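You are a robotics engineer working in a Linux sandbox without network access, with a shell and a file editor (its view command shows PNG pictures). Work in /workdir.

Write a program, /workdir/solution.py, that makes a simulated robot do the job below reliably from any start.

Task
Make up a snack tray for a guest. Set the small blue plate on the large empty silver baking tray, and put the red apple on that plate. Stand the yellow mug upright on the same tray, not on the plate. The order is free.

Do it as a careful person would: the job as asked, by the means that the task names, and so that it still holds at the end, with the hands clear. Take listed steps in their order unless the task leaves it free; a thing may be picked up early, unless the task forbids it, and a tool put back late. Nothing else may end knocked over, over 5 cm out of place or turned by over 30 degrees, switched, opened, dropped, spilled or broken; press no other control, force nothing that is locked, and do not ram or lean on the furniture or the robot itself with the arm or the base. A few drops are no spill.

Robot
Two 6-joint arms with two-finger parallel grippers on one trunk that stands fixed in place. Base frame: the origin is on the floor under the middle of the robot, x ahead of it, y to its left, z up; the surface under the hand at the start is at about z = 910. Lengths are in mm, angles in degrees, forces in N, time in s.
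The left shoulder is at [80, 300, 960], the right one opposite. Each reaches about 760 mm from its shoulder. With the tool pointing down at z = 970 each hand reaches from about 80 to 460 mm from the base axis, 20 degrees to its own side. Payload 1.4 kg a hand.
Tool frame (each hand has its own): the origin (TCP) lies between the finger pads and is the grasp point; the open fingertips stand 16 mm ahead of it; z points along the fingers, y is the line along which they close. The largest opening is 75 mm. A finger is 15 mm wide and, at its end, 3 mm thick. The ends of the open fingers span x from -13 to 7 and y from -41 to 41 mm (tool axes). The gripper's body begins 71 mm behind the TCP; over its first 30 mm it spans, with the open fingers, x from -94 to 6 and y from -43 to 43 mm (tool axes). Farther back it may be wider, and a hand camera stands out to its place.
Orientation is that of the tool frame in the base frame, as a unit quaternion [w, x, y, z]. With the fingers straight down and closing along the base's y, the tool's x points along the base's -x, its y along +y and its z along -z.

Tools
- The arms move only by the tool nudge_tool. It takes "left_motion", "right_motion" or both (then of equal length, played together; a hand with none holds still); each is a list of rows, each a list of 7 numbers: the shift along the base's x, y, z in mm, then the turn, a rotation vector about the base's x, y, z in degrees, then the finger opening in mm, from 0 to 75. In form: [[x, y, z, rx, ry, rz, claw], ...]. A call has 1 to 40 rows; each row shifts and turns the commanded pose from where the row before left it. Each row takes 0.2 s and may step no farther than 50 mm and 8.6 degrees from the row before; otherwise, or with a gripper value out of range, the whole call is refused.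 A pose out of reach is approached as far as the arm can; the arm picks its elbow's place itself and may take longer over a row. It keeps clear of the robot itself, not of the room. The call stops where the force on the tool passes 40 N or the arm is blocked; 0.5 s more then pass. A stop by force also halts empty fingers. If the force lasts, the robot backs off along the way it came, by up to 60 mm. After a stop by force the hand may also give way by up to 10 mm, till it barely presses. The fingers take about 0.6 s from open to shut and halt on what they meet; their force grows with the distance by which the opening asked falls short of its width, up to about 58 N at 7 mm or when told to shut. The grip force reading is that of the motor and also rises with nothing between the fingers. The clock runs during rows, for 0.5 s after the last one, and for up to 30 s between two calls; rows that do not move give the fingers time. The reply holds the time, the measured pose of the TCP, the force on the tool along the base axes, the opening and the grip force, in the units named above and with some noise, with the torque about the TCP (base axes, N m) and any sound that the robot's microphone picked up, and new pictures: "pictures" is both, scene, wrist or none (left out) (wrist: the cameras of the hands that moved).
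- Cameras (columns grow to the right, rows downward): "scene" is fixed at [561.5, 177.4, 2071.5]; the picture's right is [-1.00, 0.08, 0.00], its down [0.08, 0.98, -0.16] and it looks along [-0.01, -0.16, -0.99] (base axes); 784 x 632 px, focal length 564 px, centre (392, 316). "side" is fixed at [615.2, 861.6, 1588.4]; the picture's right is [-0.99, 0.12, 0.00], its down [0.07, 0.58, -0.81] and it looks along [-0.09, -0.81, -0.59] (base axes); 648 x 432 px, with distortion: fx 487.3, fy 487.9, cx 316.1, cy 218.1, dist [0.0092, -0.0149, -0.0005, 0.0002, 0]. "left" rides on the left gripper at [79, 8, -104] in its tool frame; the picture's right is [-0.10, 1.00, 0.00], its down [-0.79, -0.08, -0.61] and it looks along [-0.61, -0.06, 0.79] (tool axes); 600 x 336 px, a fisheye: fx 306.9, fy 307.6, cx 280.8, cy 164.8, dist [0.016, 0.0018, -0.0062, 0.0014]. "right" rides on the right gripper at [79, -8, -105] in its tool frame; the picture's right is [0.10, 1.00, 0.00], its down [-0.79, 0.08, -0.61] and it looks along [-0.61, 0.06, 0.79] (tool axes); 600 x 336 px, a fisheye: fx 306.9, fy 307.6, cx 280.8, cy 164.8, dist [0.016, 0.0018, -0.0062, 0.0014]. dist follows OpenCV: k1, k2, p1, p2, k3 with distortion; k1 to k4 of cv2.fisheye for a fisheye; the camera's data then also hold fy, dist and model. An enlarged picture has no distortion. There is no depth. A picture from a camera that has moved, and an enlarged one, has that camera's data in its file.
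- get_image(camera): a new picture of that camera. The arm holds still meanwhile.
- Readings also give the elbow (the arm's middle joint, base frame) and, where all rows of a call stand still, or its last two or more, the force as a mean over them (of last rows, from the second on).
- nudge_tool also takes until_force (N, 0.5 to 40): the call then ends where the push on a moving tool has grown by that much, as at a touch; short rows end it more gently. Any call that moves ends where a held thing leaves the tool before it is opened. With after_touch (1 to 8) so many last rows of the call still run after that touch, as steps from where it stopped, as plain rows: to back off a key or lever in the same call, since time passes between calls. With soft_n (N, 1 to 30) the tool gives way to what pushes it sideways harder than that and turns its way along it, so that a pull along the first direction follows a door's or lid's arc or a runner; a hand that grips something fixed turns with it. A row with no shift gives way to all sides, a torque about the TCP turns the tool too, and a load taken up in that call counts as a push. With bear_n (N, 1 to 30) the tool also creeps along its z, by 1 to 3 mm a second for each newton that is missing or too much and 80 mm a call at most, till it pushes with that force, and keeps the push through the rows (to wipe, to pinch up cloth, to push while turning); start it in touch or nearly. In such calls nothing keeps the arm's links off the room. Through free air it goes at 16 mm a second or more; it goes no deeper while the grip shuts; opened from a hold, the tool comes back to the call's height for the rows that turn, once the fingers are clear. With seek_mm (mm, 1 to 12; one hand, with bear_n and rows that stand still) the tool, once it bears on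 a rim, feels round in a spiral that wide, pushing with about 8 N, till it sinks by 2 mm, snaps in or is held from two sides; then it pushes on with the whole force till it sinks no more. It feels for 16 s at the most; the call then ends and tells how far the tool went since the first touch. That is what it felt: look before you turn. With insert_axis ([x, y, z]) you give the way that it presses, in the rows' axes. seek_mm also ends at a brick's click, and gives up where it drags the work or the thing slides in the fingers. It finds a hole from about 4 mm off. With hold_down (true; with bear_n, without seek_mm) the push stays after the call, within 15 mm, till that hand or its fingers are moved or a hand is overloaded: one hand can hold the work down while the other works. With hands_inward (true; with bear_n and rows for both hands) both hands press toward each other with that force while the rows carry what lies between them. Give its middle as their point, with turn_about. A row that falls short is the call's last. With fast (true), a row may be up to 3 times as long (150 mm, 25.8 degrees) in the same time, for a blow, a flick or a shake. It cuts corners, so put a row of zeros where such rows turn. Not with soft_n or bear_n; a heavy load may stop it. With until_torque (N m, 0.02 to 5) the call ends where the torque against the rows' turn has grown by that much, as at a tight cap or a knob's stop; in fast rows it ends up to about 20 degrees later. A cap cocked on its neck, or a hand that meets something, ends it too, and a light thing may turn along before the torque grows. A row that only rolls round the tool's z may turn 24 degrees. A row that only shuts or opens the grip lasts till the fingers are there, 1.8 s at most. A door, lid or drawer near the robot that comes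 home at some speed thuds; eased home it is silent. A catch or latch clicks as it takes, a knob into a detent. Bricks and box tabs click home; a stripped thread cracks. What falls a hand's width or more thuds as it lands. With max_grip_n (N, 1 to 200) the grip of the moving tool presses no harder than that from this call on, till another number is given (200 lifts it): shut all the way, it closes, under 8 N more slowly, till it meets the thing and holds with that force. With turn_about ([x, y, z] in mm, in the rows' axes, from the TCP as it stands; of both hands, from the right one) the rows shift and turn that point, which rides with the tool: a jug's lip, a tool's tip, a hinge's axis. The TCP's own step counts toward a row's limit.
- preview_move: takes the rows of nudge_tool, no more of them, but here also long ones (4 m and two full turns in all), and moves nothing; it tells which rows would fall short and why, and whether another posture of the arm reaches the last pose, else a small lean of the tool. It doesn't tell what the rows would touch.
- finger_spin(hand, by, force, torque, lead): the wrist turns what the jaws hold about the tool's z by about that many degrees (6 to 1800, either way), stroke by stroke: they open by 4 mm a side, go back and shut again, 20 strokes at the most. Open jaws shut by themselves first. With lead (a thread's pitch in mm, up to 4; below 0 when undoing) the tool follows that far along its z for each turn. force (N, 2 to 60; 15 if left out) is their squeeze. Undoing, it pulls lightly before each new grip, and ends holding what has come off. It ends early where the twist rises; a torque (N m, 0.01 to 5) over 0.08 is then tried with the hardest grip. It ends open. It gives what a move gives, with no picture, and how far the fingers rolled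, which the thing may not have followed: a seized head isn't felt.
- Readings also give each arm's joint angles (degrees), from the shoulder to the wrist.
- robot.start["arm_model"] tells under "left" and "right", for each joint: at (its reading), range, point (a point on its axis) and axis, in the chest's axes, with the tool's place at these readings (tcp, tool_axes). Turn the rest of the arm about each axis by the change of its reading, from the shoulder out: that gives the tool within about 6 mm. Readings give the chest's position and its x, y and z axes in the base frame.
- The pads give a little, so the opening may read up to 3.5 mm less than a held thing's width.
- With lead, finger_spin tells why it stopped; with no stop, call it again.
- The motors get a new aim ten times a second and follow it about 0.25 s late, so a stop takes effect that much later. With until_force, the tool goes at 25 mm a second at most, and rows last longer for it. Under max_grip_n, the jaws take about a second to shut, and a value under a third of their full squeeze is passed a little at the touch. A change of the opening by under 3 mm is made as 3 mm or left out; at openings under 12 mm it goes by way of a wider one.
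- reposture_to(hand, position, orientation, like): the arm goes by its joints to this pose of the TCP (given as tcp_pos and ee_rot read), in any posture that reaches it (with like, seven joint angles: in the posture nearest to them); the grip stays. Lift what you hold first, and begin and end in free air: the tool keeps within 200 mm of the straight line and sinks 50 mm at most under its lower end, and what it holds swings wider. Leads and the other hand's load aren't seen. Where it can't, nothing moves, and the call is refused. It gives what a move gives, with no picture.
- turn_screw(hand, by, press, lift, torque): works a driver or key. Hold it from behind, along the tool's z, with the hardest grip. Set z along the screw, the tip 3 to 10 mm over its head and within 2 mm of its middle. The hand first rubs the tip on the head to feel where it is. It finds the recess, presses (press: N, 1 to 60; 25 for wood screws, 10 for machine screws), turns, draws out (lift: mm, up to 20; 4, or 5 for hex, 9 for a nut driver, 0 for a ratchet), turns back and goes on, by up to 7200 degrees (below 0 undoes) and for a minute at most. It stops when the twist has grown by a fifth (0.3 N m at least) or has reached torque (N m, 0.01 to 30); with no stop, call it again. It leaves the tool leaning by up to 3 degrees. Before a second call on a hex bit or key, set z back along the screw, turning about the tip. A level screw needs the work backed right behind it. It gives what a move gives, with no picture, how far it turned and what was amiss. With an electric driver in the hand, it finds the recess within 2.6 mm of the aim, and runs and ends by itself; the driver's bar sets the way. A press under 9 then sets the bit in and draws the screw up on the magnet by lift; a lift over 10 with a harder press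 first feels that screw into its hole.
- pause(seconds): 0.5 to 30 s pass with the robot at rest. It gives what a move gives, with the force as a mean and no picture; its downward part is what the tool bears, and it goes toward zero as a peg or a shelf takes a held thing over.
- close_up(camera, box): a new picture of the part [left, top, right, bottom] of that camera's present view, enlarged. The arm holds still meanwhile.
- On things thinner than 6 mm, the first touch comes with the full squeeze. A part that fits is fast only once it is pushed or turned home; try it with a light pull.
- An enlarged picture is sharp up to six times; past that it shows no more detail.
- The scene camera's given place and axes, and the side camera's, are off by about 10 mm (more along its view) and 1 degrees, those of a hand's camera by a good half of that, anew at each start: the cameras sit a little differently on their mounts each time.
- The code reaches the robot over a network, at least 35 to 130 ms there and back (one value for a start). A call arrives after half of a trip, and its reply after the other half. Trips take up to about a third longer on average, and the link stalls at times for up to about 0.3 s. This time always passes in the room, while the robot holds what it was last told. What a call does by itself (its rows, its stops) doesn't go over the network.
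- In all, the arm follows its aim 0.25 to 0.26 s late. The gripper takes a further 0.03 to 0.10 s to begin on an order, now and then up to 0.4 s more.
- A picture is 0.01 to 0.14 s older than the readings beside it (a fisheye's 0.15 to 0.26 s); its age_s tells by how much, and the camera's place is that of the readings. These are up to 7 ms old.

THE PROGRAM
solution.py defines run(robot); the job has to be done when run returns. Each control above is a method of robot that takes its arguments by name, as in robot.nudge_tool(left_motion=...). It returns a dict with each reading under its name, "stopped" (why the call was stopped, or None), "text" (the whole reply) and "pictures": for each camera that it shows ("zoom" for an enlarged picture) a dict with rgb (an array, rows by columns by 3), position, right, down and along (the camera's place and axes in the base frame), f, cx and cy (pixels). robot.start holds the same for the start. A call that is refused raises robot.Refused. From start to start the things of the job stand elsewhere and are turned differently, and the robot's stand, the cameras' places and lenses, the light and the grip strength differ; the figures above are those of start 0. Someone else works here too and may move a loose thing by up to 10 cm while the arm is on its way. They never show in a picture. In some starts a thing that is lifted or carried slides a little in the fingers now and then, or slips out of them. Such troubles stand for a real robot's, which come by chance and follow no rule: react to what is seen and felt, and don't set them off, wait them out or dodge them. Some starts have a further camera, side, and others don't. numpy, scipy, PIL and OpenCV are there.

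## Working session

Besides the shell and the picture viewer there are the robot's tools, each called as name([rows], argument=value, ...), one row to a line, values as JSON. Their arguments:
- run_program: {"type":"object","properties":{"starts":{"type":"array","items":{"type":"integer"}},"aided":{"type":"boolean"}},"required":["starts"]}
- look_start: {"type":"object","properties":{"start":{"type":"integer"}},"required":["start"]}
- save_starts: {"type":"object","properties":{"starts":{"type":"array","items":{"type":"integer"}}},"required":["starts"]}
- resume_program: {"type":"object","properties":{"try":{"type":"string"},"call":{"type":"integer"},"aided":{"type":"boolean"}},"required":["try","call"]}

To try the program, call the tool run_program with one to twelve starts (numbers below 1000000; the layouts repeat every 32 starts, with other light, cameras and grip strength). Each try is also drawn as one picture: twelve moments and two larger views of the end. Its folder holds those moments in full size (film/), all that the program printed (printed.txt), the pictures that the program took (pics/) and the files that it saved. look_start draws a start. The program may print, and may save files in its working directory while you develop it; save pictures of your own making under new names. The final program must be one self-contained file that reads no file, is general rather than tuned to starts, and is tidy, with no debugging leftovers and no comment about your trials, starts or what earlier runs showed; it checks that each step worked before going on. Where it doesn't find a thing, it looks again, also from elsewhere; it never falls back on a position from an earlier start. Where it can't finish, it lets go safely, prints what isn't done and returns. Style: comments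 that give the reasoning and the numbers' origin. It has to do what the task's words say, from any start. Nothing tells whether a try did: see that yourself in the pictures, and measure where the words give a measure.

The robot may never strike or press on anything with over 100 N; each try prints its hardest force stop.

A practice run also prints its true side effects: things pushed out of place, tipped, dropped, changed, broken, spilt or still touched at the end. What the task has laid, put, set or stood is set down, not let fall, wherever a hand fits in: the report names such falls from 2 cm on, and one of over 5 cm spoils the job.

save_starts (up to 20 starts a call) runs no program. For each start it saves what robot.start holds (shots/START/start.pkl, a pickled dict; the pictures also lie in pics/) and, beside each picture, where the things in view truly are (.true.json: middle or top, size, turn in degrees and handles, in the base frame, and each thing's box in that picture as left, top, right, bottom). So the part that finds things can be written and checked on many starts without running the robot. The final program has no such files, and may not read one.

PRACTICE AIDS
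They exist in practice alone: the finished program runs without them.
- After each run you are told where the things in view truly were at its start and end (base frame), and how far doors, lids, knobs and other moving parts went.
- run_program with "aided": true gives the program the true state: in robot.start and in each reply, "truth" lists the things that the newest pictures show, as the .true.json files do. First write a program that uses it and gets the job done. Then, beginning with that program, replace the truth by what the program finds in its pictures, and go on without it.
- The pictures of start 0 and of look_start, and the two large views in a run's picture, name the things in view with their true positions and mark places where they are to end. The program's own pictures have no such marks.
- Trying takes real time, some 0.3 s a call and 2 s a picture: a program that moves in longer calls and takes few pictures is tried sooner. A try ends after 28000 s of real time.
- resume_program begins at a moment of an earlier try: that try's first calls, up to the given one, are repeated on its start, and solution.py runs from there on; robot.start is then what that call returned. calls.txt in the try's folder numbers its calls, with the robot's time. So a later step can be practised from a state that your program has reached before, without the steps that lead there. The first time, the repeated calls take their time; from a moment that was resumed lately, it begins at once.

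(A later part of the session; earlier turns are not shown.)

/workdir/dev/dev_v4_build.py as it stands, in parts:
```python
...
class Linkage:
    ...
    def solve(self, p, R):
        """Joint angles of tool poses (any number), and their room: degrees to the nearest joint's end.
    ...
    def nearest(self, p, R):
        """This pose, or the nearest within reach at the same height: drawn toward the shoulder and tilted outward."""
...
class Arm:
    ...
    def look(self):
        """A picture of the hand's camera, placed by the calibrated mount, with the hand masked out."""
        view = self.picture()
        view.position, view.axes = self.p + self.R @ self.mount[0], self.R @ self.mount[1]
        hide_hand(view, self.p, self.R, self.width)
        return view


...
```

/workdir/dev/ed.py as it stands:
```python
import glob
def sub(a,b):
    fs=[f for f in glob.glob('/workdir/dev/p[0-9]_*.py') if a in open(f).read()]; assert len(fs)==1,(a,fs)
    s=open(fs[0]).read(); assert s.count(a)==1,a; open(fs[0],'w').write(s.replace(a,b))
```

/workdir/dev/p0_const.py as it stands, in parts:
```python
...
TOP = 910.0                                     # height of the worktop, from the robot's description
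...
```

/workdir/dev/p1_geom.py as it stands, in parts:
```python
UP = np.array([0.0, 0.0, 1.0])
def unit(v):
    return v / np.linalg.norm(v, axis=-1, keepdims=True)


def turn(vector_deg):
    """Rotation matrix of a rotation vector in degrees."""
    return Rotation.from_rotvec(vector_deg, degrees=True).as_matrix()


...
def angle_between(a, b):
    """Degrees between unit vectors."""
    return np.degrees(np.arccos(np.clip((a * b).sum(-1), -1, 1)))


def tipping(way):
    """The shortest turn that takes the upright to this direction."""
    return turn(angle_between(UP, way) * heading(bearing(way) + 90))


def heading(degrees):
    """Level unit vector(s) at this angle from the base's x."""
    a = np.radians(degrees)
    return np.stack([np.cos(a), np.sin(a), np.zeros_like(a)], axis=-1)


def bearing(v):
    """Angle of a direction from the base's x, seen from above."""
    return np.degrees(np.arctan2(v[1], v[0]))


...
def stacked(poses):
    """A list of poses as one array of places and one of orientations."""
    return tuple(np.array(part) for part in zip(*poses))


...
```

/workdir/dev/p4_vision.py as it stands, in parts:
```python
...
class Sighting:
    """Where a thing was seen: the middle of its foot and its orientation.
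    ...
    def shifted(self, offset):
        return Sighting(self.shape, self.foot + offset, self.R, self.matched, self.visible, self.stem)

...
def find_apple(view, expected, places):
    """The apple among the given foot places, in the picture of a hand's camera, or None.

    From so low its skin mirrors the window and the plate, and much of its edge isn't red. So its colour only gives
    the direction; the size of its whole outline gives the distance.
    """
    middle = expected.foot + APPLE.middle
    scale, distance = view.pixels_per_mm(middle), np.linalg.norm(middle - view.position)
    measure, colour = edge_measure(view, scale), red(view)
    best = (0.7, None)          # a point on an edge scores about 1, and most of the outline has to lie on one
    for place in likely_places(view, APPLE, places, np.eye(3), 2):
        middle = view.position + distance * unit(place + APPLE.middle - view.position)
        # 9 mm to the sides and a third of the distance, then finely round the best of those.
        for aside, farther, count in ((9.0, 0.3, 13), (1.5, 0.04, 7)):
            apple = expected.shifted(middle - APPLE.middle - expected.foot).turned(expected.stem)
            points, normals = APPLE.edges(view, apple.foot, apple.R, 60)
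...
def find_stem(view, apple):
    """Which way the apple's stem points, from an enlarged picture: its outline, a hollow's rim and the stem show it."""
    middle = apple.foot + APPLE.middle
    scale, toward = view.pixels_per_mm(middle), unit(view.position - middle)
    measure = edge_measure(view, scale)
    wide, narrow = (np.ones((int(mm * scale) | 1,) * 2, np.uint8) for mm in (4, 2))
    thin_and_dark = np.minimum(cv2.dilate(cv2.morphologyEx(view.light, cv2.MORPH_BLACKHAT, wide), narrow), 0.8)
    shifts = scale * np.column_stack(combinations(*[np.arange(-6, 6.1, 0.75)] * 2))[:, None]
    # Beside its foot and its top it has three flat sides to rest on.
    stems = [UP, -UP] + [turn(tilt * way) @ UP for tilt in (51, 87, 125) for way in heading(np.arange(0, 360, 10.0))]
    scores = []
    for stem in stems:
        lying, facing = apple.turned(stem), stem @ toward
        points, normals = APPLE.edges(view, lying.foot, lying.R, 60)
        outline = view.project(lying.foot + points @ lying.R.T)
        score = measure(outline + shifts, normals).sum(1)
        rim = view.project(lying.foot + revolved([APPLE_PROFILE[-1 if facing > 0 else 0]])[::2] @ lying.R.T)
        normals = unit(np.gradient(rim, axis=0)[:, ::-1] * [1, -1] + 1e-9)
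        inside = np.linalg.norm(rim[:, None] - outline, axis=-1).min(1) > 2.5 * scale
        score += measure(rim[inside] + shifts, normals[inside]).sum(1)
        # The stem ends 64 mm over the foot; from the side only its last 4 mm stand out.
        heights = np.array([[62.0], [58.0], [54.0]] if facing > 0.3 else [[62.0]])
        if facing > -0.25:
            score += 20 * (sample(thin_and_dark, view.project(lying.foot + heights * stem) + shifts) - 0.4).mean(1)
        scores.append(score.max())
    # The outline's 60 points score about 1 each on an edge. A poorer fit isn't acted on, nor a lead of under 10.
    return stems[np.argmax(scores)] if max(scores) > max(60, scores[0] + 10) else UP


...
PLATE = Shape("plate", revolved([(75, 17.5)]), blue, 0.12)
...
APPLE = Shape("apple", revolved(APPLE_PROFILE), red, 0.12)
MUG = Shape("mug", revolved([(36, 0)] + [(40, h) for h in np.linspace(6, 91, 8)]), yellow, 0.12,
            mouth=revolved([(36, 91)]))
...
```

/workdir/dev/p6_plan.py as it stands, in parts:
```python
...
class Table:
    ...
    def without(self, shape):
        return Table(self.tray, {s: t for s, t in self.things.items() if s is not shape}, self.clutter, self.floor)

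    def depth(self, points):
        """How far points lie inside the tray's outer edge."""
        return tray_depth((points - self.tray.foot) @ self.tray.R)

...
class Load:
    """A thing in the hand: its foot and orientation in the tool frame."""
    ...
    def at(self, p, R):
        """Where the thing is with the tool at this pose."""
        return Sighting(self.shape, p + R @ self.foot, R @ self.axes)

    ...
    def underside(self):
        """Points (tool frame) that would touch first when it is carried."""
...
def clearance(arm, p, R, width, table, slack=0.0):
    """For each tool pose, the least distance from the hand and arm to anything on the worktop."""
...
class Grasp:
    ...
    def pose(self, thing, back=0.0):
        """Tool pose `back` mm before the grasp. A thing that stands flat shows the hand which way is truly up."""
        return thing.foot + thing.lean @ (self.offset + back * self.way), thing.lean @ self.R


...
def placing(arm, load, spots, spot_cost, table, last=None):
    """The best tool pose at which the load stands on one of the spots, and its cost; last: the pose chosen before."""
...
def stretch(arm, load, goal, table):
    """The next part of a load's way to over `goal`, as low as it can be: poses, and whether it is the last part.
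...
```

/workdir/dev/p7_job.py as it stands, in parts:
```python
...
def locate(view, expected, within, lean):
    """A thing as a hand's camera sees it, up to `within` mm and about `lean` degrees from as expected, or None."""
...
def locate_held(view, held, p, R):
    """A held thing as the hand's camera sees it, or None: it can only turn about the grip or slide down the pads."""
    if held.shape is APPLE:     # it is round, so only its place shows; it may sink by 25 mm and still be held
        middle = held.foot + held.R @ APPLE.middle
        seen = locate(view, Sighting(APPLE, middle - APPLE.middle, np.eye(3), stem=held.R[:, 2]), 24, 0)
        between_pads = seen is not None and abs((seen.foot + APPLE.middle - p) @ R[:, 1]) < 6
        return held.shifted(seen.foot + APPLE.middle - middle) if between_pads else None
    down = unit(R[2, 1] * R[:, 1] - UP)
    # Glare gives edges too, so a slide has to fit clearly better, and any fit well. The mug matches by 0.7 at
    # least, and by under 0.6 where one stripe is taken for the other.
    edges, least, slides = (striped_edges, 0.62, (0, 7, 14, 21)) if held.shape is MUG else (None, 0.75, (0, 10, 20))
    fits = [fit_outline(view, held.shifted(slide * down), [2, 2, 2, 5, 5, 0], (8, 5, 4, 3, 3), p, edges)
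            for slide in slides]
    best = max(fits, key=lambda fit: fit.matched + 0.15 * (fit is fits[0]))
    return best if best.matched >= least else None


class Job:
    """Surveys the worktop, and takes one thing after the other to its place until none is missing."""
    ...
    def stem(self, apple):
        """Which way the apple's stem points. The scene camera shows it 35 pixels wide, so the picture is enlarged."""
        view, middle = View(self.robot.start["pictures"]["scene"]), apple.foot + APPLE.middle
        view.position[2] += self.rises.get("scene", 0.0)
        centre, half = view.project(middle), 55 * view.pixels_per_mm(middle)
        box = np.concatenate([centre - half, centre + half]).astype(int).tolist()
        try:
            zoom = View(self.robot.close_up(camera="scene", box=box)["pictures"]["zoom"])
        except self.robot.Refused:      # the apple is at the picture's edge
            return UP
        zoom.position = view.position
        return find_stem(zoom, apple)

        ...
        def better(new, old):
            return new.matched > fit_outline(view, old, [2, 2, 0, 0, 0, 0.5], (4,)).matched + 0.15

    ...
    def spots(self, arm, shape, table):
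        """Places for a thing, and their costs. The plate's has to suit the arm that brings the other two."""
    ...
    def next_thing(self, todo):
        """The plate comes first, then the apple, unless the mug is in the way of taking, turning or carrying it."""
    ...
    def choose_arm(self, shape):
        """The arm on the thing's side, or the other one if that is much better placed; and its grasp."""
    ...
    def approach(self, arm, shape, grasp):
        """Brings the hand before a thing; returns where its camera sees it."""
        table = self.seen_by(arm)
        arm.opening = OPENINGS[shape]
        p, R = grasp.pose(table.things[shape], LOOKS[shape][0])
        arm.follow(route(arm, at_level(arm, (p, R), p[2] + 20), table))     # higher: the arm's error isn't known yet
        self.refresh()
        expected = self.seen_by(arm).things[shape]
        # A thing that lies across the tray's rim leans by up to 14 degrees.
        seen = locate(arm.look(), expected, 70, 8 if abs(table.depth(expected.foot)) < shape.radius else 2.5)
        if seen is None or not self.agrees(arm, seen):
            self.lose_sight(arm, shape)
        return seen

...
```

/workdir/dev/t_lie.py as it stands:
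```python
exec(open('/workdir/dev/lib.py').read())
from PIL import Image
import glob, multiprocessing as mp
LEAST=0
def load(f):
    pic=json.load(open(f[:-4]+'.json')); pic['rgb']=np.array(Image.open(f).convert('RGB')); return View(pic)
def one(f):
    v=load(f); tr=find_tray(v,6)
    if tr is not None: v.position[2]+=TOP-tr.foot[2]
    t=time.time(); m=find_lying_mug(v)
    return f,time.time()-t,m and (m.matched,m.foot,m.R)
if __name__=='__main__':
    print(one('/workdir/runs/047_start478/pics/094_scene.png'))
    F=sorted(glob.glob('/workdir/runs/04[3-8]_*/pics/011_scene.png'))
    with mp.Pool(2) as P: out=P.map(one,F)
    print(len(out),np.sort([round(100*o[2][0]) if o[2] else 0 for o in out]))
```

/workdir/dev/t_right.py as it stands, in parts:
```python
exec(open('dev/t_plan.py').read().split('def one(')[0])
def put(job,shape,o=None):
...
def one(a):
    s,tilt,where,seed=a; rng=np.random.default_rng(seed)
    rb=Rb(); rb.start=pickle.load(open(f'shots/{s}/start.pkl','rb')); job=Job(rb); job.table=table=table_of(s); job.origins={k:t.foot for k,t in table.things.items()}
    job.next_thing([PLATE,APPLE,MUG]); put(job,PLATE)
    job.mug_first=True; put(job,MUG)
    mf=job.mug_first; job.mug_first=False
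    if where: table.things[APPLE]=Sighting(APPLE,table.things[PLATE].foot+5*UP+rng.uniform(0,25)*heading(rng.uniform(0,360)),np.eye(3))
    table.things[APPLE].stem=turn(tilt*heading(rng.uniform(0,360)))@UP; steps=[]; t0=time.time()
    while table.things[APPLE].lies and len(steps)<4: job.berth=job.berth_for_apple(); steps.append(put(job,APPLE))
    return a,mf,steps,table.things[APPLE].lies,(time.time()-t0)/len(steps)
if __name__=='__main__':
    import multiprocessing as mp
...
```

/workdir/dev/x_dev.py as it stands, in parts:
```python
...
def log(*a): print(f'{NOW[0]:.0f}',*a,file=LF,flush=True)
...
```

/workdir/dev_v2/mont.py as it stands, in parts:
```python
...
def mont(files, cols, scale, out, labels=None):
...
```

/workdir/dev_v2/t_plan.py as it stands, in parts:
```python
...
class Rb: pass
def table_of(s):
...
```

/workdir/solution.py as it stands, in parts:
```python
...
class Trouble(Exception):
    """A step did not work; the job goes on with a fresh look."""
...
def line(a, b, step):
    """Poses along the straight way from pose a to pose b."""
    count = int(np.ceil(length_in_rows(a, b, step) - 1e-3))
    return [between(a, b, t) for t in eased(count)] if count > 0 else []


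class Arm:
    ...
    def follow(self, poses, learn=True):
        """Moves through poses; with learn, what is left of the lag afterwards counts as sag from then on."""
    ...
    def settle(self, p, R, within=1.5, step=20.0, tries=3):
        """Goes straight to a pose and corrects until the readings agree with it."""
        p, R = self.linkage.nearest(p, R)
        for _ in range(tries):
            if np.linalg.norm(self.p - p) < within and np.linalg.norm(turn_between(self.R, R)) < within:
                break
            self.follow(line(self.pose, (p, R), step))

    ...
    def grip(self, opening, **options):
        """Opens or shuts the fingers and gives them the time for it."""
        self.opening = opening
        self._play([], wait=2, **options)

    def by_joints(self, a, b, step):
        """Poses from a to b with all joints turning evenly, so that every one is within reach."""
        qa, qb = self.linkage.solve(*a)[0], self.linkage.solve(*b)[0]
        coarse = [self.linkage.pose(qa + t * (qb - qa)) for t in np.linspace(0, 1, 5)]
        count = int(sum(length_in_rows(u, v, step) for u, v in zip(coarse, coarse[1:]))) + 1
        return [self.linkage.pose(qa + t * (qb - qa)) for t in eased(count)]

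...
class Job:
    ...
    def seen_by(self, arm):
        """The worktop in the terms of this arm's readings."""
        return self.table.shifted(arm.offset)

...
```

```bash
cd /workdir && PYTHONPATH=dev python3 - <<'E'
from ed import sub
sub('''        # A thing that lies across the tray's rim leans by up to 14 degrees.
        seen = locate(arm.look(), expected, 70, 8 if abs(table.depth(expected.foot)) < shape.radius else 2.5)
''','''        # A thing across the tray's rim leans by up to 14 degrees; a lying mug's axis is known no better.
        askew = expected.lies or abs(table.depth(expected.foot)) < shape.radius
        seen = locate(arm.look(), expected, 70, 8 if askew else 2.5)
''')
sub("    middle = expected.foot + APPLE.middle\n","    middle = expected.middle\n")
sub("    middle = apple.foot + APPLE.middle\n","    middle = apple.middle\n")
sub('''        middle = held.foot + held.R @ APPLE.middle
        seen = locate(view, Sighting(APPLE, middle - APPLE.middle, np.eye(3), stem=held.R[:, 2]), 24, 0)
        between_pads = seen is not None and abs((seen.foot + APPLE.middle - p) @ R[:, 1]) < 6
        return held.shifted(seen.foot + APPLE.middle - middle) if between_pads else None
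''','''        seen = locate(view, Sighting(APPLE, held.middle - APPLE.middle, np.eye(3), stem=held.R[:, 2]), 24, 0)
        between_pads = seen is not None and abs((seen.middle - p) @ R[:, 1]) < 6
        return held.shifted(seen.middle - held.middle) if between_pads else None
''')
sub('''["scene"]), apple.foot + APPLE.middle''','''["scene"]), apple.middle''')
E
cat > dev/t_lie2.py <<'E'
exec(open('dev/t_right.py').read().split('def one(')[0])
def one(a):
    s,way,frac=a; rng=np.random.default_rng(s+way)
    rb=Rb(); rb.start=pickle.load(open(f'shots/{s}/start.pkl','rb')); job=Job(rb); job.table=table=table_of(s)
    job.next_thing([PLATE,APPLE,MUG]); put(job,PLATE)
    if not job.mug_first: put(job,APPLE)
    m=table.things[MUG].foot.copy()
    # just outside the rim, or on the tray
    d=unit((table.tray.foot-m)*[0.3,1,0]); c=m
    while table.depth(c)<(-70 if frac==0 else 70): c=c+2*d
    R=tipping(heading(way)); R=R@turn([0,0,bearing(R.T@(rng.choice([-1,1])*heading(way+90)*0.87-0.5*UP))])
    th=table.things[MUG]=Sighting(MUG,np.append(c[:2],TOP+40+4*frac)-R@MUG.middle,R)
    arm,g=job.choose_arm(MUG); others=table.without(MUG); p,R=g.pose(th); load=Load(th,p,R)
    goal,c=placing(arm,load,*job.spots(arm,MUG,others),others)
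    gap=clearance(arm,np.array([p]),np.array([R]),40,others)[0]; room=arm.linkage.solve(p,R)[1]; room2=arm.linkage.solve(*goal)[1]
    arm.p,arm.R=p+25*UP,R; arm.width=8; full=[]
    for k in range(10):
        path,last=stretch(arm,load,goal,others); path=[arm.linkage.nearest(*x) for x in path]; arm.p,arm.R=path[-1]; full+=path
        if last: break
    ps,Rs=stacked(full); q,rm=arm.linkage.solve(ps,Rs); und=ps[:,None]+load.underside()@Rs.transpose(0,2,1)
    return a,dict(arm=arm.sign,cost=g.cost,c2=c,gap=gap,room=room,room2=room2,way=rm.min(),jump=np.abs(np.diff(q,axis=0)).max(),h=und[...,2].min(1).max()-TOP,mt=angle_between(-R[:,2],th.R[:,2]),endtilt=load.at(*goal).tilt)
if __name__=='__main__':
    import multiprocessing as mp
    jobs=[(s,w,f) for s in eval(sys.argv[1]) for w in range(0,360,30) for f in (0,1)]
    with mp.Pool(2) as P: out=P.map(one,jobs)
    for f in (0,1):
      for w in range(0,360,30):
        o=[x for a,x in out if a[1]==w and a[2]==f]
        print(f,w,' '.join(f"{k}{np.min([x[k] for x in o]):.0f}/{np.median([x[k] for x in o]):.0f}/{np.max([x[k] for x in o]):.0f}" for k in o[0]))
E
python3 dev/t_lie2.py "range(0,8)"
```

```text
Traceback (most recent call last):
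  File "/workdir/dev/t_lie2.py", line 1, in <module>
    exec(open('dev/t_right.py').read().split('def one(')[0])
    ~~~~^^^^^^^^^^^^^^^^^^^^^^^^^^^^^^^^^^^^^^^^^^^^^^^^^^^^
  File "<string>", line 1
    exec(open('dev/t_plan.py').read().split('
                                            ^
SyntaxError: unterminated string literal (detected at line 1)
```

```bash
cd /workdir && sed -i "1s/.*/exec(open('dev\/t_right.py').read().split('\\\\ndef one(')[0])/" dev/t_lie2.py && head -1 dev/t_lie2.py && python3 dev/t_lie2.py "range(0,8)"
```

```text
exec(open('dev/t_right.py').read().split('\ndef one(')[0])
0 0 arm1/1/1 cost718/1359/2485 c20/0/0 gap2/3/26 room-89/-54/-37 room254/60/68 way1/1/1 jump8/10/11 h48/53/61 mt58/58/58 endtilt0/0/0
0 30 arm1/1/1 cost159/867/1404 c20/0/0 gap-29/-9/31 room-50/-32/-2 room254/60/66 way1/1/1 jump8/9/12 h49/54/72 mt58/58/58 endtilt0/0/0
0 60 arm1/1/1 cost1/33/70 c20/0/0 gap5/20/31 room6/16/23 room254/60/68 way1/15/23 jump5/6/8 h65/73/80 mt50/58/58 endtilt0/0/0
0 90 arm1/1/1 cost1/1/1 c20/0/0 gap12/13/15 room16/18/24 room214/38/52 way2/17/19 jump5/6/9 h57/71/81 mt34/36/42 endtilt0/0/0
0 120 arm1/1/1 cost1/1/1 c20/0/0 gap12/14/15 room13/23/29 room214/18/32 way1/2/18 jump9/9/11 h64/76/89 mt22/26/38 endtilt0/0/0
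0 150 arm-1/1/1 cost1/1/2 c20/0/0 gap12/16/22 room8/13/17 room214/23/57 way1/5/13 jump7/9/14 h63/71/80 mt22/30/42 endtilt0/0/0
0 180 arm-1/1/1 cost1/1/3 c20/0/2 gap12/15/20 room4/6/20 room213/21/38 way1/3/9 jump7/9/11 h64/79/80 mt22/28/38 endtilt0/0/6
0 210 arm1/1/1 cost1/1/2 c20/0/0 gap10/13/20 room12/13/15 room213/38/69 way1/10/14 jump8/9/11 h75/78/80 mt26/38/50 endtilt0/0/0
0 240 arm1/1/1 cost1/1/1 c20/0/0 gap11/12/15 room13/26/30 room225/33/57 way6/12/27 jump5/10/16 h67/80/84 mt26/40/54 endtilt0/0/0
0 270 arm1/1/1 cost1/1/2 c20/0/0 gap11/13/22 room15/18/29 room217/51/69 way1/12/16 jump5/6/9 h76/78/82 mt34/42/54 endtilt0/0/0
0 300 arm-1/-1/1 cost1/8/149 c20/1/1 gap6/11/22 room-11/15/19 room246/57/68 way1/3/16 jump5/7/7 h73/77/84 mt42/58/58 endtilt0/0/0
0 330 arm-1/-1/1 cost3/710/1154 c20/1/1 gap-41/-41/13 room-45/-27/12 room246/63/73 way1/1/1 jump6/7/10 h65/95/97 mt58/58/58 endtilt0/0/0
1 0 arm1/1/1 cost734/1669/2557 c20/0/0 gap-14/-7/-3 room-87/-62/-31 room232/60/68 way1/1/1 jump8/10/14 h44/54/64 mt58/58/58 endtilt0/0/0
1 30 arm1/1/1 cost2/447/870 c20/0/0 gap-24/17/21 room-38/-20/16 room254/63/66 way1/1/16 jump6/11/16 h56/61/66 mt58/58/58 endtilt0/0/0
1 60 arm1/1/1 cost1/1/4 c20/0/0 gap16/21/28 room13/16/31 room225/64/66 way9/16/24 jump4/6/7 h62/64/77 mt34/46/58 endtilt0/0/0
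1 90 arm1/1/1 cost0/0/1 c20/0/0 gap13/13/15 room21/23/32 room214/34/38 way1/17/22 jump5/7/9 h60/72/80 mt30/30/42 endtilt0/0/0
1 120 arm1/1/1 cost0/1/1 c20/0/0 gap14/16/22 room13/16/17 room214/18/25 way1/1/9 jump8/9/10 h60/64/81 mt22/24/38 endtilt0/0/0
1 150 arm1/1/1 cost1/1/2 c20/0/1 gap11/15/20 room5/7/9 room213/19/42 way1/2/8 jump6/7/10 h60/70/80 mt18/30/38 endtilt0/0/0
1 180 arm1/1/1 cost0/1/2 c20/0/0 gap6/17/22 room7/10/15 room213/34/57 way1/7/10 jump7/8/9 h62/76/83 mt22/34/42 endtilt0/0/0
1 210 arm1/1/1 cost0/1/1 c20/0/0 gap11/14/19 room11/16/26 room214/38/64 way1/13/20 jump6/7/8 h62/73/88 mt30/38/46 endtilt0/0/0
1 240 arm1/1/1 cost0/1/1 c20/0/0 gap9/15/20 room13/25/32 room214/40/58 way1/5/25 jump5/7/9 h62/68/84 mt30/38/42 endtilt0/0/0
1 270 arm-1/1/1 cost1/2/3 c20/0/1 gap16/22/33 room13/17/22 room223/59/66 way7/16/21 jump5/6/8 h61/67/81 mt38/54/58 endtilt0/0/0
1 300 arm-1/-1/-1 cost1/1/2 c20/1/4 gap7/13/21 room12/15/31 room214/36/53 way1/4/17 jump6/7/8 h62/66/78 mt38/46/54 endtilt0/0/0
1 330 arm-1/-1/-1 cost2/203/574 c20/1/4 gap-39/14/26 room-18/-10/25 room221/57/73 way1/1/25 jump5/6/7 h61/61/101 mt58/58/58 endtilt0/0/0
```

```bash
cd /workdir && PYTHONPATH=dev python3 - <<'E'
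from ed import sub
sub('''            arm, grasp = self.choose_arm(shape)
            try:
''','''            arm, grasp = self.choose_arm(shape)
            if shape is MUG and self.table.things[MUG].lies and grasp.cost > 10:
                attempts[MUG] = 0       # its mouth faces away, and no finger gets into it without a collision
                continue
            try:
''')
E
cat > dev/x_lay.py <<'E'

# test hook: lays the mug on its side once, on the worktop or on the tray
_deliver=Job.deliver
LAID=[]
def deliver(job,arm,load):
    if load.shape is not MUG or LAID: return _deliver(job,arm,load)
    LAID.append(1)
    rng=np.random.default_rng(int(job.robot.start['pictures']['scene']['rgb'].sum()))
    table=job.seen_by(arm).without(MUG)
    for _ in range(rng.choice([0,0,4])):
        goal=placing(arm,load,*job.spots(arm,MUG,table),table)[0]
        path,last=stretch(arm,load,goal,table); arm.follow(path)
        if last: break
    start=load.at(*arm.pose).middle; up=(arm.p+25*UP,arm.R)
    for k in range(3000):
        way=rng.uniform(60,300); R=turn(68*heading(way+90))@turn(rng.uniform(-60,60)*UP)@arm.R
        c=start+rng.uniform(-1,1,3)*[50,50,0]+[30,0,0]; c[2]=table.floor+66
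        p=c-R@(load.foot+load.axes@MUG.middle)
        if table.gap(np.append(c[:2],table.floor),slack=100)<65: continue
        if arm.linkage.solve(p,R)[1]>6 and clearance(arm,p[None],R[None],40,table)[0]>15: break
    else: return _deliver(job,arm,load)
    log('LAY',way,c)
    arm.follow(line(arm.pose,up,15)+arm.by_joints(up,(p+45*UP,R),25)); arm.settle(p,R,within=3); arm.grip(40.0)
    raise Trouble('laid down')
Job.deliver=deliver
E
cat dev/p[0-9]_*.py dev/x_dev.py dev/x_lay.py > solution.py; python3 -m py_compile solution.py
```

```text
(no output)
```

run_program(starts=[1,2,3,5,7,10], aided=true)

```text
start 1: the program ran to its end; ended at 262 s after 177 calls; force stops 0; side effects: none; picture: runs/051_start1/film.png
truly, at the start (base frame, mm): small plate middle [517.0, -316.0, 934.0], turned -127.0 degrees; baking tray middle [530.0, 84.0, 919.0], turned -5.0 degrees; eating apple middle [651.0, 392.0, 940.0], turned 123.0 degrees; mug middle [477.0, 426.0, 956.0], turned -99.0 degrees; granite worktop saver middle [580.0, -300.0, 917.0], turned -178.0 degrees; wrapped biscuit middle [663.0, -168.0, 937.0], turned -160.0 degrees; wrapped biscuit middle [665.0, -165.0, 928.0], turned -120.0 degrees; crockery cupboard left door middle [394.0, 362.0, 498.0], turned to 0.0 degrees (shut 0.0, open 100.0); crockery cupboard right door middle [394.0, -154.0, 498.0], turned to 0.0 degrees (shut 0.0, open 88.0)
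truly, at the end (base frame, mm): small plate middle [574.0, 103.0, 924.0], turned -80.0 degrees; baking tray middle [530.0, 84.0, 919.0], turned -5.0 degrees; eating apple middle [576.0, 112.0, 949.0], turned 92.0 degrees; mug middle [397.0, 95.0, 960.0], turned 108.0 degrees; granite worktop saver middle [580.0, -300.0, 917.0], turned -178.0 degrees
truly, parts that move: crockery cupboard left door turns from 0 (shut) to 100 (open) degrees: 0 at the start, 0 to 0 on the way, 0 at the end; crockery cupboard right door turns from 0 (shut) to 88 (open) degrees: 0 at the start, 0 to 0 on the way, 0 at the end
Looking again: laid down
The snack tray is made up.

start 2: the program ran to its end; ended at 224 s after 142 calls; force stops 0; side effects: mug tipped; picture: runs/051_start2/film.png
truly, at the start (base frame, mm): small plate middle [571.0, -424.0, 934.0], turned -117.0 degrees; baking tray middle [580.0, 20.0, 919.0], turned -180.0 degrees; eating apple middle [713.0, 282.0, 940.0], turned 2.0 degrees; mug middle [458.0, 321.0, 956.0], turned -90.0 degrees; granite worktop saver middle [580.0, -400.0, 917.0], turned -178.0 degrees; crockery cupboard left door middle [394.0, 262.0, 498.0], turned to 0.0 degrees (shut 0.0, open 100.0); sink cupboard left door middle [132.0, -612.0, 498.0], turned to 0.0 degrees (shut 0.0, open 84.0)
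truly, at the end (base frame, mm): small plate middle [614.0, 42.0, 924.0], turned -70.0 degrees; baking tray middle [580.0, 20.0, 919.0], turned 180.0 degrees; eating apple middle [623.0, 38.0, 949.0], turned -42.0 degrees; mug middle [485.0, 349.0, 940.0], turned -73.0 degrees; granite worktop saver middle [580.0, -400.0, 917.0], turned -178.0 degrees
truly, parts that move: crockery cupboard left door turns from 0 (shut) to 100 (open) degrees: 0 at the start, 0 to 0 on the way, 0 at the end; sink cupboard left door turns from 0 (shut) to 84 (open) degrees: 0 at the start, 0 to 0 on the way, 0 at the end
Looking again: laid down
Not done: the mug does not stand on the tray.

start 3: the program ran to its end; ended at 249 s after 165 calls; force stops 0; side effects: none; picture: runs/051_start3/film.png
truly, at the start (base frame, mm): small plate middle [511.0, -333.0, 934.0], turned 89.0 degrees; baking tray middle [544.0, 107.0, 919.0], turned -167.0 degrees; eating apple middle [642.0, 465.0, 940.0], turned -62.0 degrees; mug middle [433.0, 380.0, 956.0], turned -133.0 degrees; granite worktop saver middle [580.0, -300.0, 917.0], turned -178.0 degrees; crockery cupboard left door middle [394.0, 362.0, 498.0], turned to 0.0 degrees (shut 0.0, open 100.0); teapot lid middle [628.0, -695.0, 1037.0], turned -180.0 degrees; teapot middle [622.0, -698.0, 969.0], turned -152.0 degrees
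truly, at the end (base frame, mm): small plate middle [623.0, 150.0, 924.0], turned 121.0 degrees; baking tray middle [544.0, 107.0, 919.0], turned -167.0 degrees; eating apple middle [624.0, 144.0, 949.0], turned -93.0 degrees; mug middle [445.0, 66.0, 960.0], turned 104.0 degrees; granite worktop saver middle [580.0, -300.0, 917.0], turned -178.0 degrees
truly, parts that move: crockery cupboard left door turns from 0 (shut) to 100 (open) degrees: 0 at the start, 0 to 0 on the way, 0 at the end
Looking again: laid down
The snack tray is made up.

start 5: the program ran to its end; ended at 301 s after 188 calls; force stops 0; side effects: mug broken; picture: runs/051_start5/film.png
truly, at the start (base frame, mm): small plate middle [514.0, -345.0, 934.0], turned -165.0 degrees; baking tray middle [574.0, 45.0, 919.0], turned -93.0 degrees; eating apple middle [637.0, 393.0, 940.0], turned -114.0 degrees; mug middle [507.0, 353.0, 956.0], turned 150.0 degrees; granite worktop saver middle [580.0, -400.0, 917.0], turned -178.0 degrees; crockery cupboard left door middle [394.0, 262.0, 498.0], turned to 0.0 degrees (shut 0.0, open 100.0); sink cupboard left door middle [132.0, -612.0, 498.0], turned to 0.0 degrees (shut 0.0, open 84.0); wrapped biscuit middle [663.0, -268.0, 937.0], turned -160.0 degrees; wrapped biscuit middle [665.0, -265.0, 928.0], turned -120.0 degrees
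truly, at the end (base frame, mm): small plate middle [600.0, 127.0, 924.0], turned -121.0 degrees; baking tray middle [574.0, 45.0, 919.0], turned -93.0 degrees; eating apple middle [600.0, 124.0, 949.0], turned -136.0 degrees; mug middle [-49967.0, -8195.0, -59964.0], turned 92.0 degrees; granite worktop saver middle [580.0, -400.0, 917.0], turned -178.0 degrees
truly, parts that move: crockery cupboard left door turns from 0 (shut) to 100 (open) degrees: 0 at the start, 0 to 0 on the way, 0 at the end; sink cupboard left door turns from 0 (shut) to 84 (open) degrees: 0 at the start, 0 to 0 on the way, 0 at the end
Looking again: the mug is not seen where it was
Looking again: laid down
Not done: the mug does not stand on the tray.

start 7: the program ran to its end; ended at 197 s after 132 calls; force stops 0; side effects: none; picture: runs/051_start7/film.png
truly, at the start (base frame, mm): small plate middle [509.0, -349.0, 934.0], turned -64.0 degrees; baking tray middle [520.0, 65.0, 919.0], turned 12.0 degrees; eating apple middle [642.0, 406.0, 940.0], turned -149.0 degrees; mug middle [513.0, 437.0, 956.0], turned 143.0 degrees; granite worktop saver middle [580.0, -350.0, 917.0], turned -178.0 degrees; crockery cupboard left door middle [394.0, 312.0, 498.0], turned to 0.0 degrees (shut 0.0, open 100.0); sink cupboard left door middle [132.0, -562.0, 498.0], turned to 0.0 degrees (shut 0.0, open 84.0)
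truly, at the end (base frame, mm): small plate middle [579.0, 93.0, 924.0], turned -20.0 degrees; baking tray middle [520.0, 65.0, 919.0], turned 12.0 degrees; eating apple middle [584.0, 101.0, 949.0], turned 165.0 degrees; mug middle [444.0, 26.0, 960.0], turned -170.0 degrees; granite worktop saver middle [580.0, -350.0, 917.0], turned -178.0 degrees
truly, parts that move: crockery cupboard left door turns from 0 (shut) to 100 (open) degrees: 0 at the start, 0 to 0 on the way, 0 at the end; sink cupboard left door turns from 0 (shut) to 84 (open) degrees: 0 at the start, 0 to 0 on the way, 0 at the end
Looking again: laid down
The snack tray is made up.

start 10: the program ran to its end; ended at 260 s after 176 calls; force stops 0; side effects: none; picture: runs/051_start10/film.png
truly, at the start (base frame, mm): small plate middle [496.0, -320.0, 934.0], turned 11.0 degrees; baking tray middle [544.0, 122.0, 919.0], turned 107.0 degrees; eating apple middle [616.0, 427.0, 940.0], turned 18.0 degrees; mug middle [441.0, 440.0, 956.0], turned 125.0 degrees; granite worktop saver middle [580.0, -350.0, 917.0], turned -178.0 degrees; wrapped biscuit middle [663.0, -218.0, 937.0], turned -160.0 degrees; wrapped biscuit middle [665.0, -215.0, 928.0], turned -120.0 degrees; crockery cupboard left door middle [394.0, 312.0, 498.0], turned to 0.0 degrees (shut 0.0, open 100.0); crockery cupboard right door middle [394.0, -204.0, 498.0], turned to 0.0 degrees (shut 0.0, open 88.0)
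truly, at the end (base frame, mm): small plate middle [541.0, 210.0, 924.0], turned 74.0 degrees; baking tray middle [544.0, 122.0, 919.0], turned 107.0 degrees; eating apple middle [548.0, 209.0, 949.0], turned -6.0 degrees; mug middle [536.0, 53.0, 960.0], turned -16.0 degrees; granite worktop saver middle [580.0, -350.0, 917.0], turned -178.0 degrees
truly, parts that move: crockery cupboard left door turns from 0 (shut) to 100 (open) degrees: 0 at the start, 0 to 0 on the way, 0 at the end; crockery cupboard right door turns from 0 (shut) to 88 (open) degrees: 0 at the start, 0 to 0 on the way, 0 at the end
Looking again: the plate is not seen where it was
Looking again: laid down
The snack tray is made up.
```

```bash
cd /workdir; for s in 1 2 3 5 7 10; do echo "== $s"; sed -n '/LAY/,$p' runs/051_start$s/log.txt | grep -v "settle\|bearings\|TEXT\|stem\|offset\|move\|apple \[.*T\[\|hold\|LOWER\|down \[" | sed 's/ tool \[[^]]*\]//; s/locate mug//; s/tray.*| mug/mug/; s/mug_first//' | cut -c1-135 | head -17; done
```

```text
== 1
116 LAY 89.40761613945122 [438.3  75.9 993.5]
123    grip 40.0 39.7 0.5 [424.5 119.8 982.6]
123 TROUBLE laid down
123 recover at [424.5 119.8 982.6] 39.7 T[425.5  77.  976. ] tilt63 yaw-167
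124    grip 40.0 39.7 0.2 [424.5 119.8 982.6]
130 recovered T[372.3  87.6 954. ] tilt82 yaw-155
130 v15 SURVEY mug [383.3  40.9 950. ] m0.78 h-150 | apple [643.1 384.2 910. ] m1.00 clutter 127
130 PLAN left apple  False cost 0.3 0.3 tilt 52.0 yaw 10 y [-0.2  1.   0. ]
145 PLAN left apple  False cost 0.3 0.3 tilt 52.0 yaw 9 y [-0.2  1.   0. ]
161    apple in
162    grip 0.0 62.7 30.1 [648.6 395.7 968.5]
167    apple in
191    grip 75.0 74.6 0.0 [571.  105.4 977.8]
197 v28 SURVEY mug [383.3  40.8 950. ] m0.77 h-150 | apple [566.5 104.5 919. ] m1.00 clutter 128
197 PLAN left mug  False cost 1.22 1.22 tilt 38.0 yaw 50 y [-0.8  0.6  0. ]
210  v29  [375.2  42.4 993.9] d [-15.7 -11.2  18.9] up [-26.3  50.7] m0.84 v0.63 w39.7 T[372.3  87.6 954. ] tilt82 yaw-155
210 PLAN left mug  False cost 0.65 0.65 tilt 30.0 yaw 47 y [-0.7  0.7  0. ]
== 2
169 LAY 206.56875130086812 [525.9 355.9 976.5]
177    grip 40.0 39.6 0.6 [ 498.9  370.3 1021.8]
177 TROUBLE laid down
177 recover at [ 498.9  370.3 1021.8] 39.6 T[523.6 377.  954. ] tilt62 yaw-92
178    grip 40.0 39.6 0.2 [ 498.9  370.2 1021.8]
184 recovered T[479.7 366.2 940. ] tilt91 yaw-73
184 SIDE VIEW
224 v28 SURVEY tray [571.6  10.5 910. ] -1 m0.86 | plate [604.3  35.  914. ] m0.91 | apple [615.   32.6 919. ] m0.92 clutter 340
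== 3
99 LAY 186.77014200294613 [443.7 371.4 972.6]
106    grip 40.0 40.0 0.1 [ 421.7  401.6 1017.8]
106 TROUBLE laid down
106 recover at [ 421.7  401.6 1017.8] 40.0 T[483.  395.7 958. ] tilt39 yaw176
107    grip 40.0 40.0 0.1 [ 421.8  401.6 1017.9]
113 recovered T[463.7 454.3 940. ] tilt91 yaw-145
113 v15 SURVEY mug [483.7 410.5 950. ] m0.91 h-146 | apple [639.4 458.2 910. ] m1.00 clutter 139
113 PLAN left mug  True cost 0.6 0.6 tilt 30.0 yaw 54 y [-0.8  0.6  0. ]
127  v16  [488.3 411.7 950.2] d [6.  3.3 3.6] up [-31.3  47.9] m0.87 v0.81 w40.0 T[463.7 454.3 940. ] tilt91 yaw-145
127 PLAN left mug  True cost 0.8 0.8 tilt 34.0 yaw 53 y [-0.8  0.6  0. ]
130  v17  [489.3 410.3 948.7] d [ 1.  -1.4 -1.5] up [-31.1  48.1] m0.92 v0.77 w40.0 T[463.7 454.3 940. ] tilt91 yaw-145
133  v18  [491.3 411.6 946.4] d [ 2.1  1.3 -2.3] up [-31.1  48.1] m0.81 v0.76 w40.0 T[463.7 454.3 940. ] tilt91 yaw-145
138    grip 0.0 5.9 59.2 [454.5 483.6 981.3]
143  v19  [492.4 410.7 970.1] d [ 0.1 -0.5 -4. ] up [-31.   48.1] m0.71 v0.73 w5.9 T[461.9 453.1 970. ] tilt88 yaw-146
147  v20  [469.6 306.7 980.3] d [1.4 0.3 2.8] up [-18.5  50.5] m0.85 v0.73 w5.9 T[451.9 349.9 989. ] tilt69 yaw-174
151  v21  [451.6 215.  964.8] d [ 0.8  0.  -0.4] up [-6.1 42.2] m0.92 v0.73 w5.9 T[444.  249.8 989. ] tilt48 yaw153
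155  v22  [446.1 129.2 976.2] d [ 0.3 -0.1 -0.1] up [ 1.2 24.2] m0.82 v0.73 w5.9 T[ 443.3  148.3 1014. ] tilt25 yaw125
== 5
143 LAY 89.93865642426502 [518.    8.  970.6]
152    grip 40.0 39.9 0.3 [ 530.3   20.3 1016.1]
152 TROUBLE laid down
152 recover at [ 530.3   20.3 1016.1] 39.9 T[519.   20.9 963. ] tilt62 yaw-177
153    grip 40.0 39.9 1.0 [ 530.3   20.3 1016.1]
159 recovered T[-49966.4  -8213.  -59964. ] tilt51 yaw92
159 SIDE VIEW
198 v18 SURVEY tray [578.3  20.8 910. ] 87 m1.00 | plate [604.6 102.8 914. ] m1.00 | apple [641.5 366.5 910. ] m1.00 clutter 196
198 PLAN left apple  False cost 0.21 0.21 tilt 37.0 yaw 9 y [-0.2  1.   0. ]
210 PLAN left apple  False cost 0.21 0.21 tilt 37.0 yaw 9 y [-0.2  1.   0. ]
227    apple in
228    grip 0.0 64.8 26.5 [635.5 388.7 933.1]
233    apple in
257    grip 75.0 75.0 0.1 [598.6 126.  944.9]
263 SIDE VIEW
301 v31 SURVEY tray [578.3  20.9 910. ] 87 m1.00 | plate [605.1 102.9 914. ] m1.00 | apple [603.8 101.  919. ] m1.00 clutter 165
== 7
112 LAY 126.85527421629291 [440.2  46.4 988.8]
119    grip 40.0 40.6 0.9 [ 417.    49.8 1040.6]
119 TROUBLE laid down
119 recover at [ 417.    49.8 1040.6] 40.6 T[451.3  58.6 956. ] tilt67 yaw-155
120    grip 40.0 40.6 0.6 [ 416.9   49.7 1040.7]
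126 recovered T[461.7  29.1 960. ] tilt0 yaw-170
126 v15 SURVEY mug [466.6  14.5 914. ] m0.97 h-170 | apple [649.5 385.6 910. ] m1.00 clutter 139
126 PLAN left apple  False cost 0.22 0.39 tilt 46.0 yaw 11 y [-0.2  1.   0. ]
138 PLAN left apple  False cost 0.22 0.39 tilt 46.0 yaw 11 y [-0.2  1.   0. ]
155    apple in
157    grip 0.0 64.8 28.1 [639.9 408.  950. ]
160    apple in
184    grip 75.0 74.5 0.1 [581.9  95.2 958.2]
190 v28 SURVEY mug [466.8  14.6 914. ] m0.98 h-170 | apple [589.4  83.8 919. ] m0.99 clutter 139
190 v29 SURVEY mug [466.7  14.6 914. ] m0.98 h-170 | apple [589.4  83.8 919. ] m0.99 clutter 139
== 10
118 LAY 128.6767321604545 [474.3 388.2 975.9]
126    grip 40.0 40.0 0.2 [ 441.3  390.7 1017.6]
126 TROUBLE laid down
126 recover at [ 441.3  390.7 1017.6] 40.0 T[461.7 372.8 951. ] tilt68 yaw47
126    grip 40.0 40.0 0.1 [ 441.2  390.7 1017.6]
132 recovered T[435.7 404.5 940. ] tilt91 yaw32
132 v19 SURVEY mug [467.3 360.4 950. ] m0.82 h33 | apple [621.5 419.4 910. ] m1.00 clutter 137
132 PLAN left mug  True cost 0.6 0.7 tilt 30.0 yaw 53 y [-0.8  0.6  0. ]
147  v20  [458.9 369.6 957.4] d [-5.9  5.9  7.6] up [-30.4  48.5] m0.82 v0.86 w40.0 T[435.7 404.5 940. ] tilt91 yaw32
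147 PLAN left mug  True cost 0.88 0.94 tilt 38.0 yaw 52 y [-0.8  0.6  0. ]
150  v21  [457.2 368.3 955.2] d [-1.7 -1.3 -2.3] up [-29.5  49.1] m0.84 v0.81 w40.0 T[435.7 404.5 940. ] tilt91 yaw32
154  v22  [459.9 368.6 953.8] d [ 2.7  0.4 -1.4] up [-30.2  48.6] m0.83 v0.80 w40.0 T[435.7 404.5 940. ] tilt91 yaw32
158    grip 0.0 4.2 58.3 [425.1 442.8 987.8]
161  v23  [462.  367.7 973.4] d [-0.2 -3.3 -4.2] up [-30.4  48.5] m0.69 v0.77 w4.2 T[437.6 405.2 964. ] tilt88 yaw37
166  v24  [464.5 281.6 993. ] d [2.8 0.8 2.1] up [-19.5  50.1] m0.79 v0.76 w4.2 T[ 447.4  322.  1000. ] tilt69 yaw30
170  v25  [429.8 199.3 979.6] d [ 0.1 -0.3  0.2] up [-7.3 42. ] m0.90 v0.76 w4.2 T[ 421.8  234.7 1005. ] tilt47 yaw17
173  v26  [424.4 119.9 974.8] d [ 1.1 -0.3 -0.2] up [ 0.3 24.6] m0.89 v0.77 w4.2 T[ 422.   143.7 1015. ] tilt24 yaw1
```

```bash
cd /workdir && python3 - <<'E'
import cv2,glob,sys
sys.path.insert(0,'dev'); from mont import mont
a=cv2.imread(glob.glob('runs/051_start2/v28*')[0]); 
F=sorted(glob.glob('runs/051_start5/film/*'))
print(F)
b=[cv2.resize(cv2.imread(f),(784,632)) for f in F[5:8]]
mont([a]+b,2,0.7,'/tmp/a.png')
E
sed -n '/LAY/,/recovered/p' runs/051_start5/log.txt | cut -c1-200
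```

```text
['runs/051_start5/film/00_0s.png', 'runs/051_start5/film/01_27s.png', 'runs/051_start5/film/02_52s.png', 'runs/051_start5/film/03_75s.png', 'runs/051_start5/film/04_90s.png', 'runs/051_start5/film/05_122s.png', 'runs/051_start5/film/06_159s.png', 'runs/051_start5/film/07_188s.png', 'runs/051_start5/film/08_219s.png', 'runs/051_start5/film/09_270s.png', 'runs/051_start5/film/10_287s.png', 'runs/051_start5/film/11_301s.png']
143 LAY 89.93865642426502 [518.    8.  970.6]
149    move 18 to [ 528.5   21.7 1058.1] tilt 62.0 err [ 4.7  2.8 -6.6] zmax 1058.0
152    grip 40.0 39.9 0.3 [ 530.3   20.3 1016.1]
152 TROUBLE laid down
152 recover at [ 530.3   20.3 1016.1] 39.9 T[519.   20.9 963. ] tilt62 yaw-177
153    grip 40.0 39.9 1.0 [ 530.3   20.3 1016.1]
159    TEXT ['heard: crash']
159    move 16 to [ 222.6  393.9 1064.4] tilt 38.0 err [11.4  2.  17.6] zmax 1079.0
159 recovered T[-49966.4  -8213.  -59964. ] tilt51 yaw92
```

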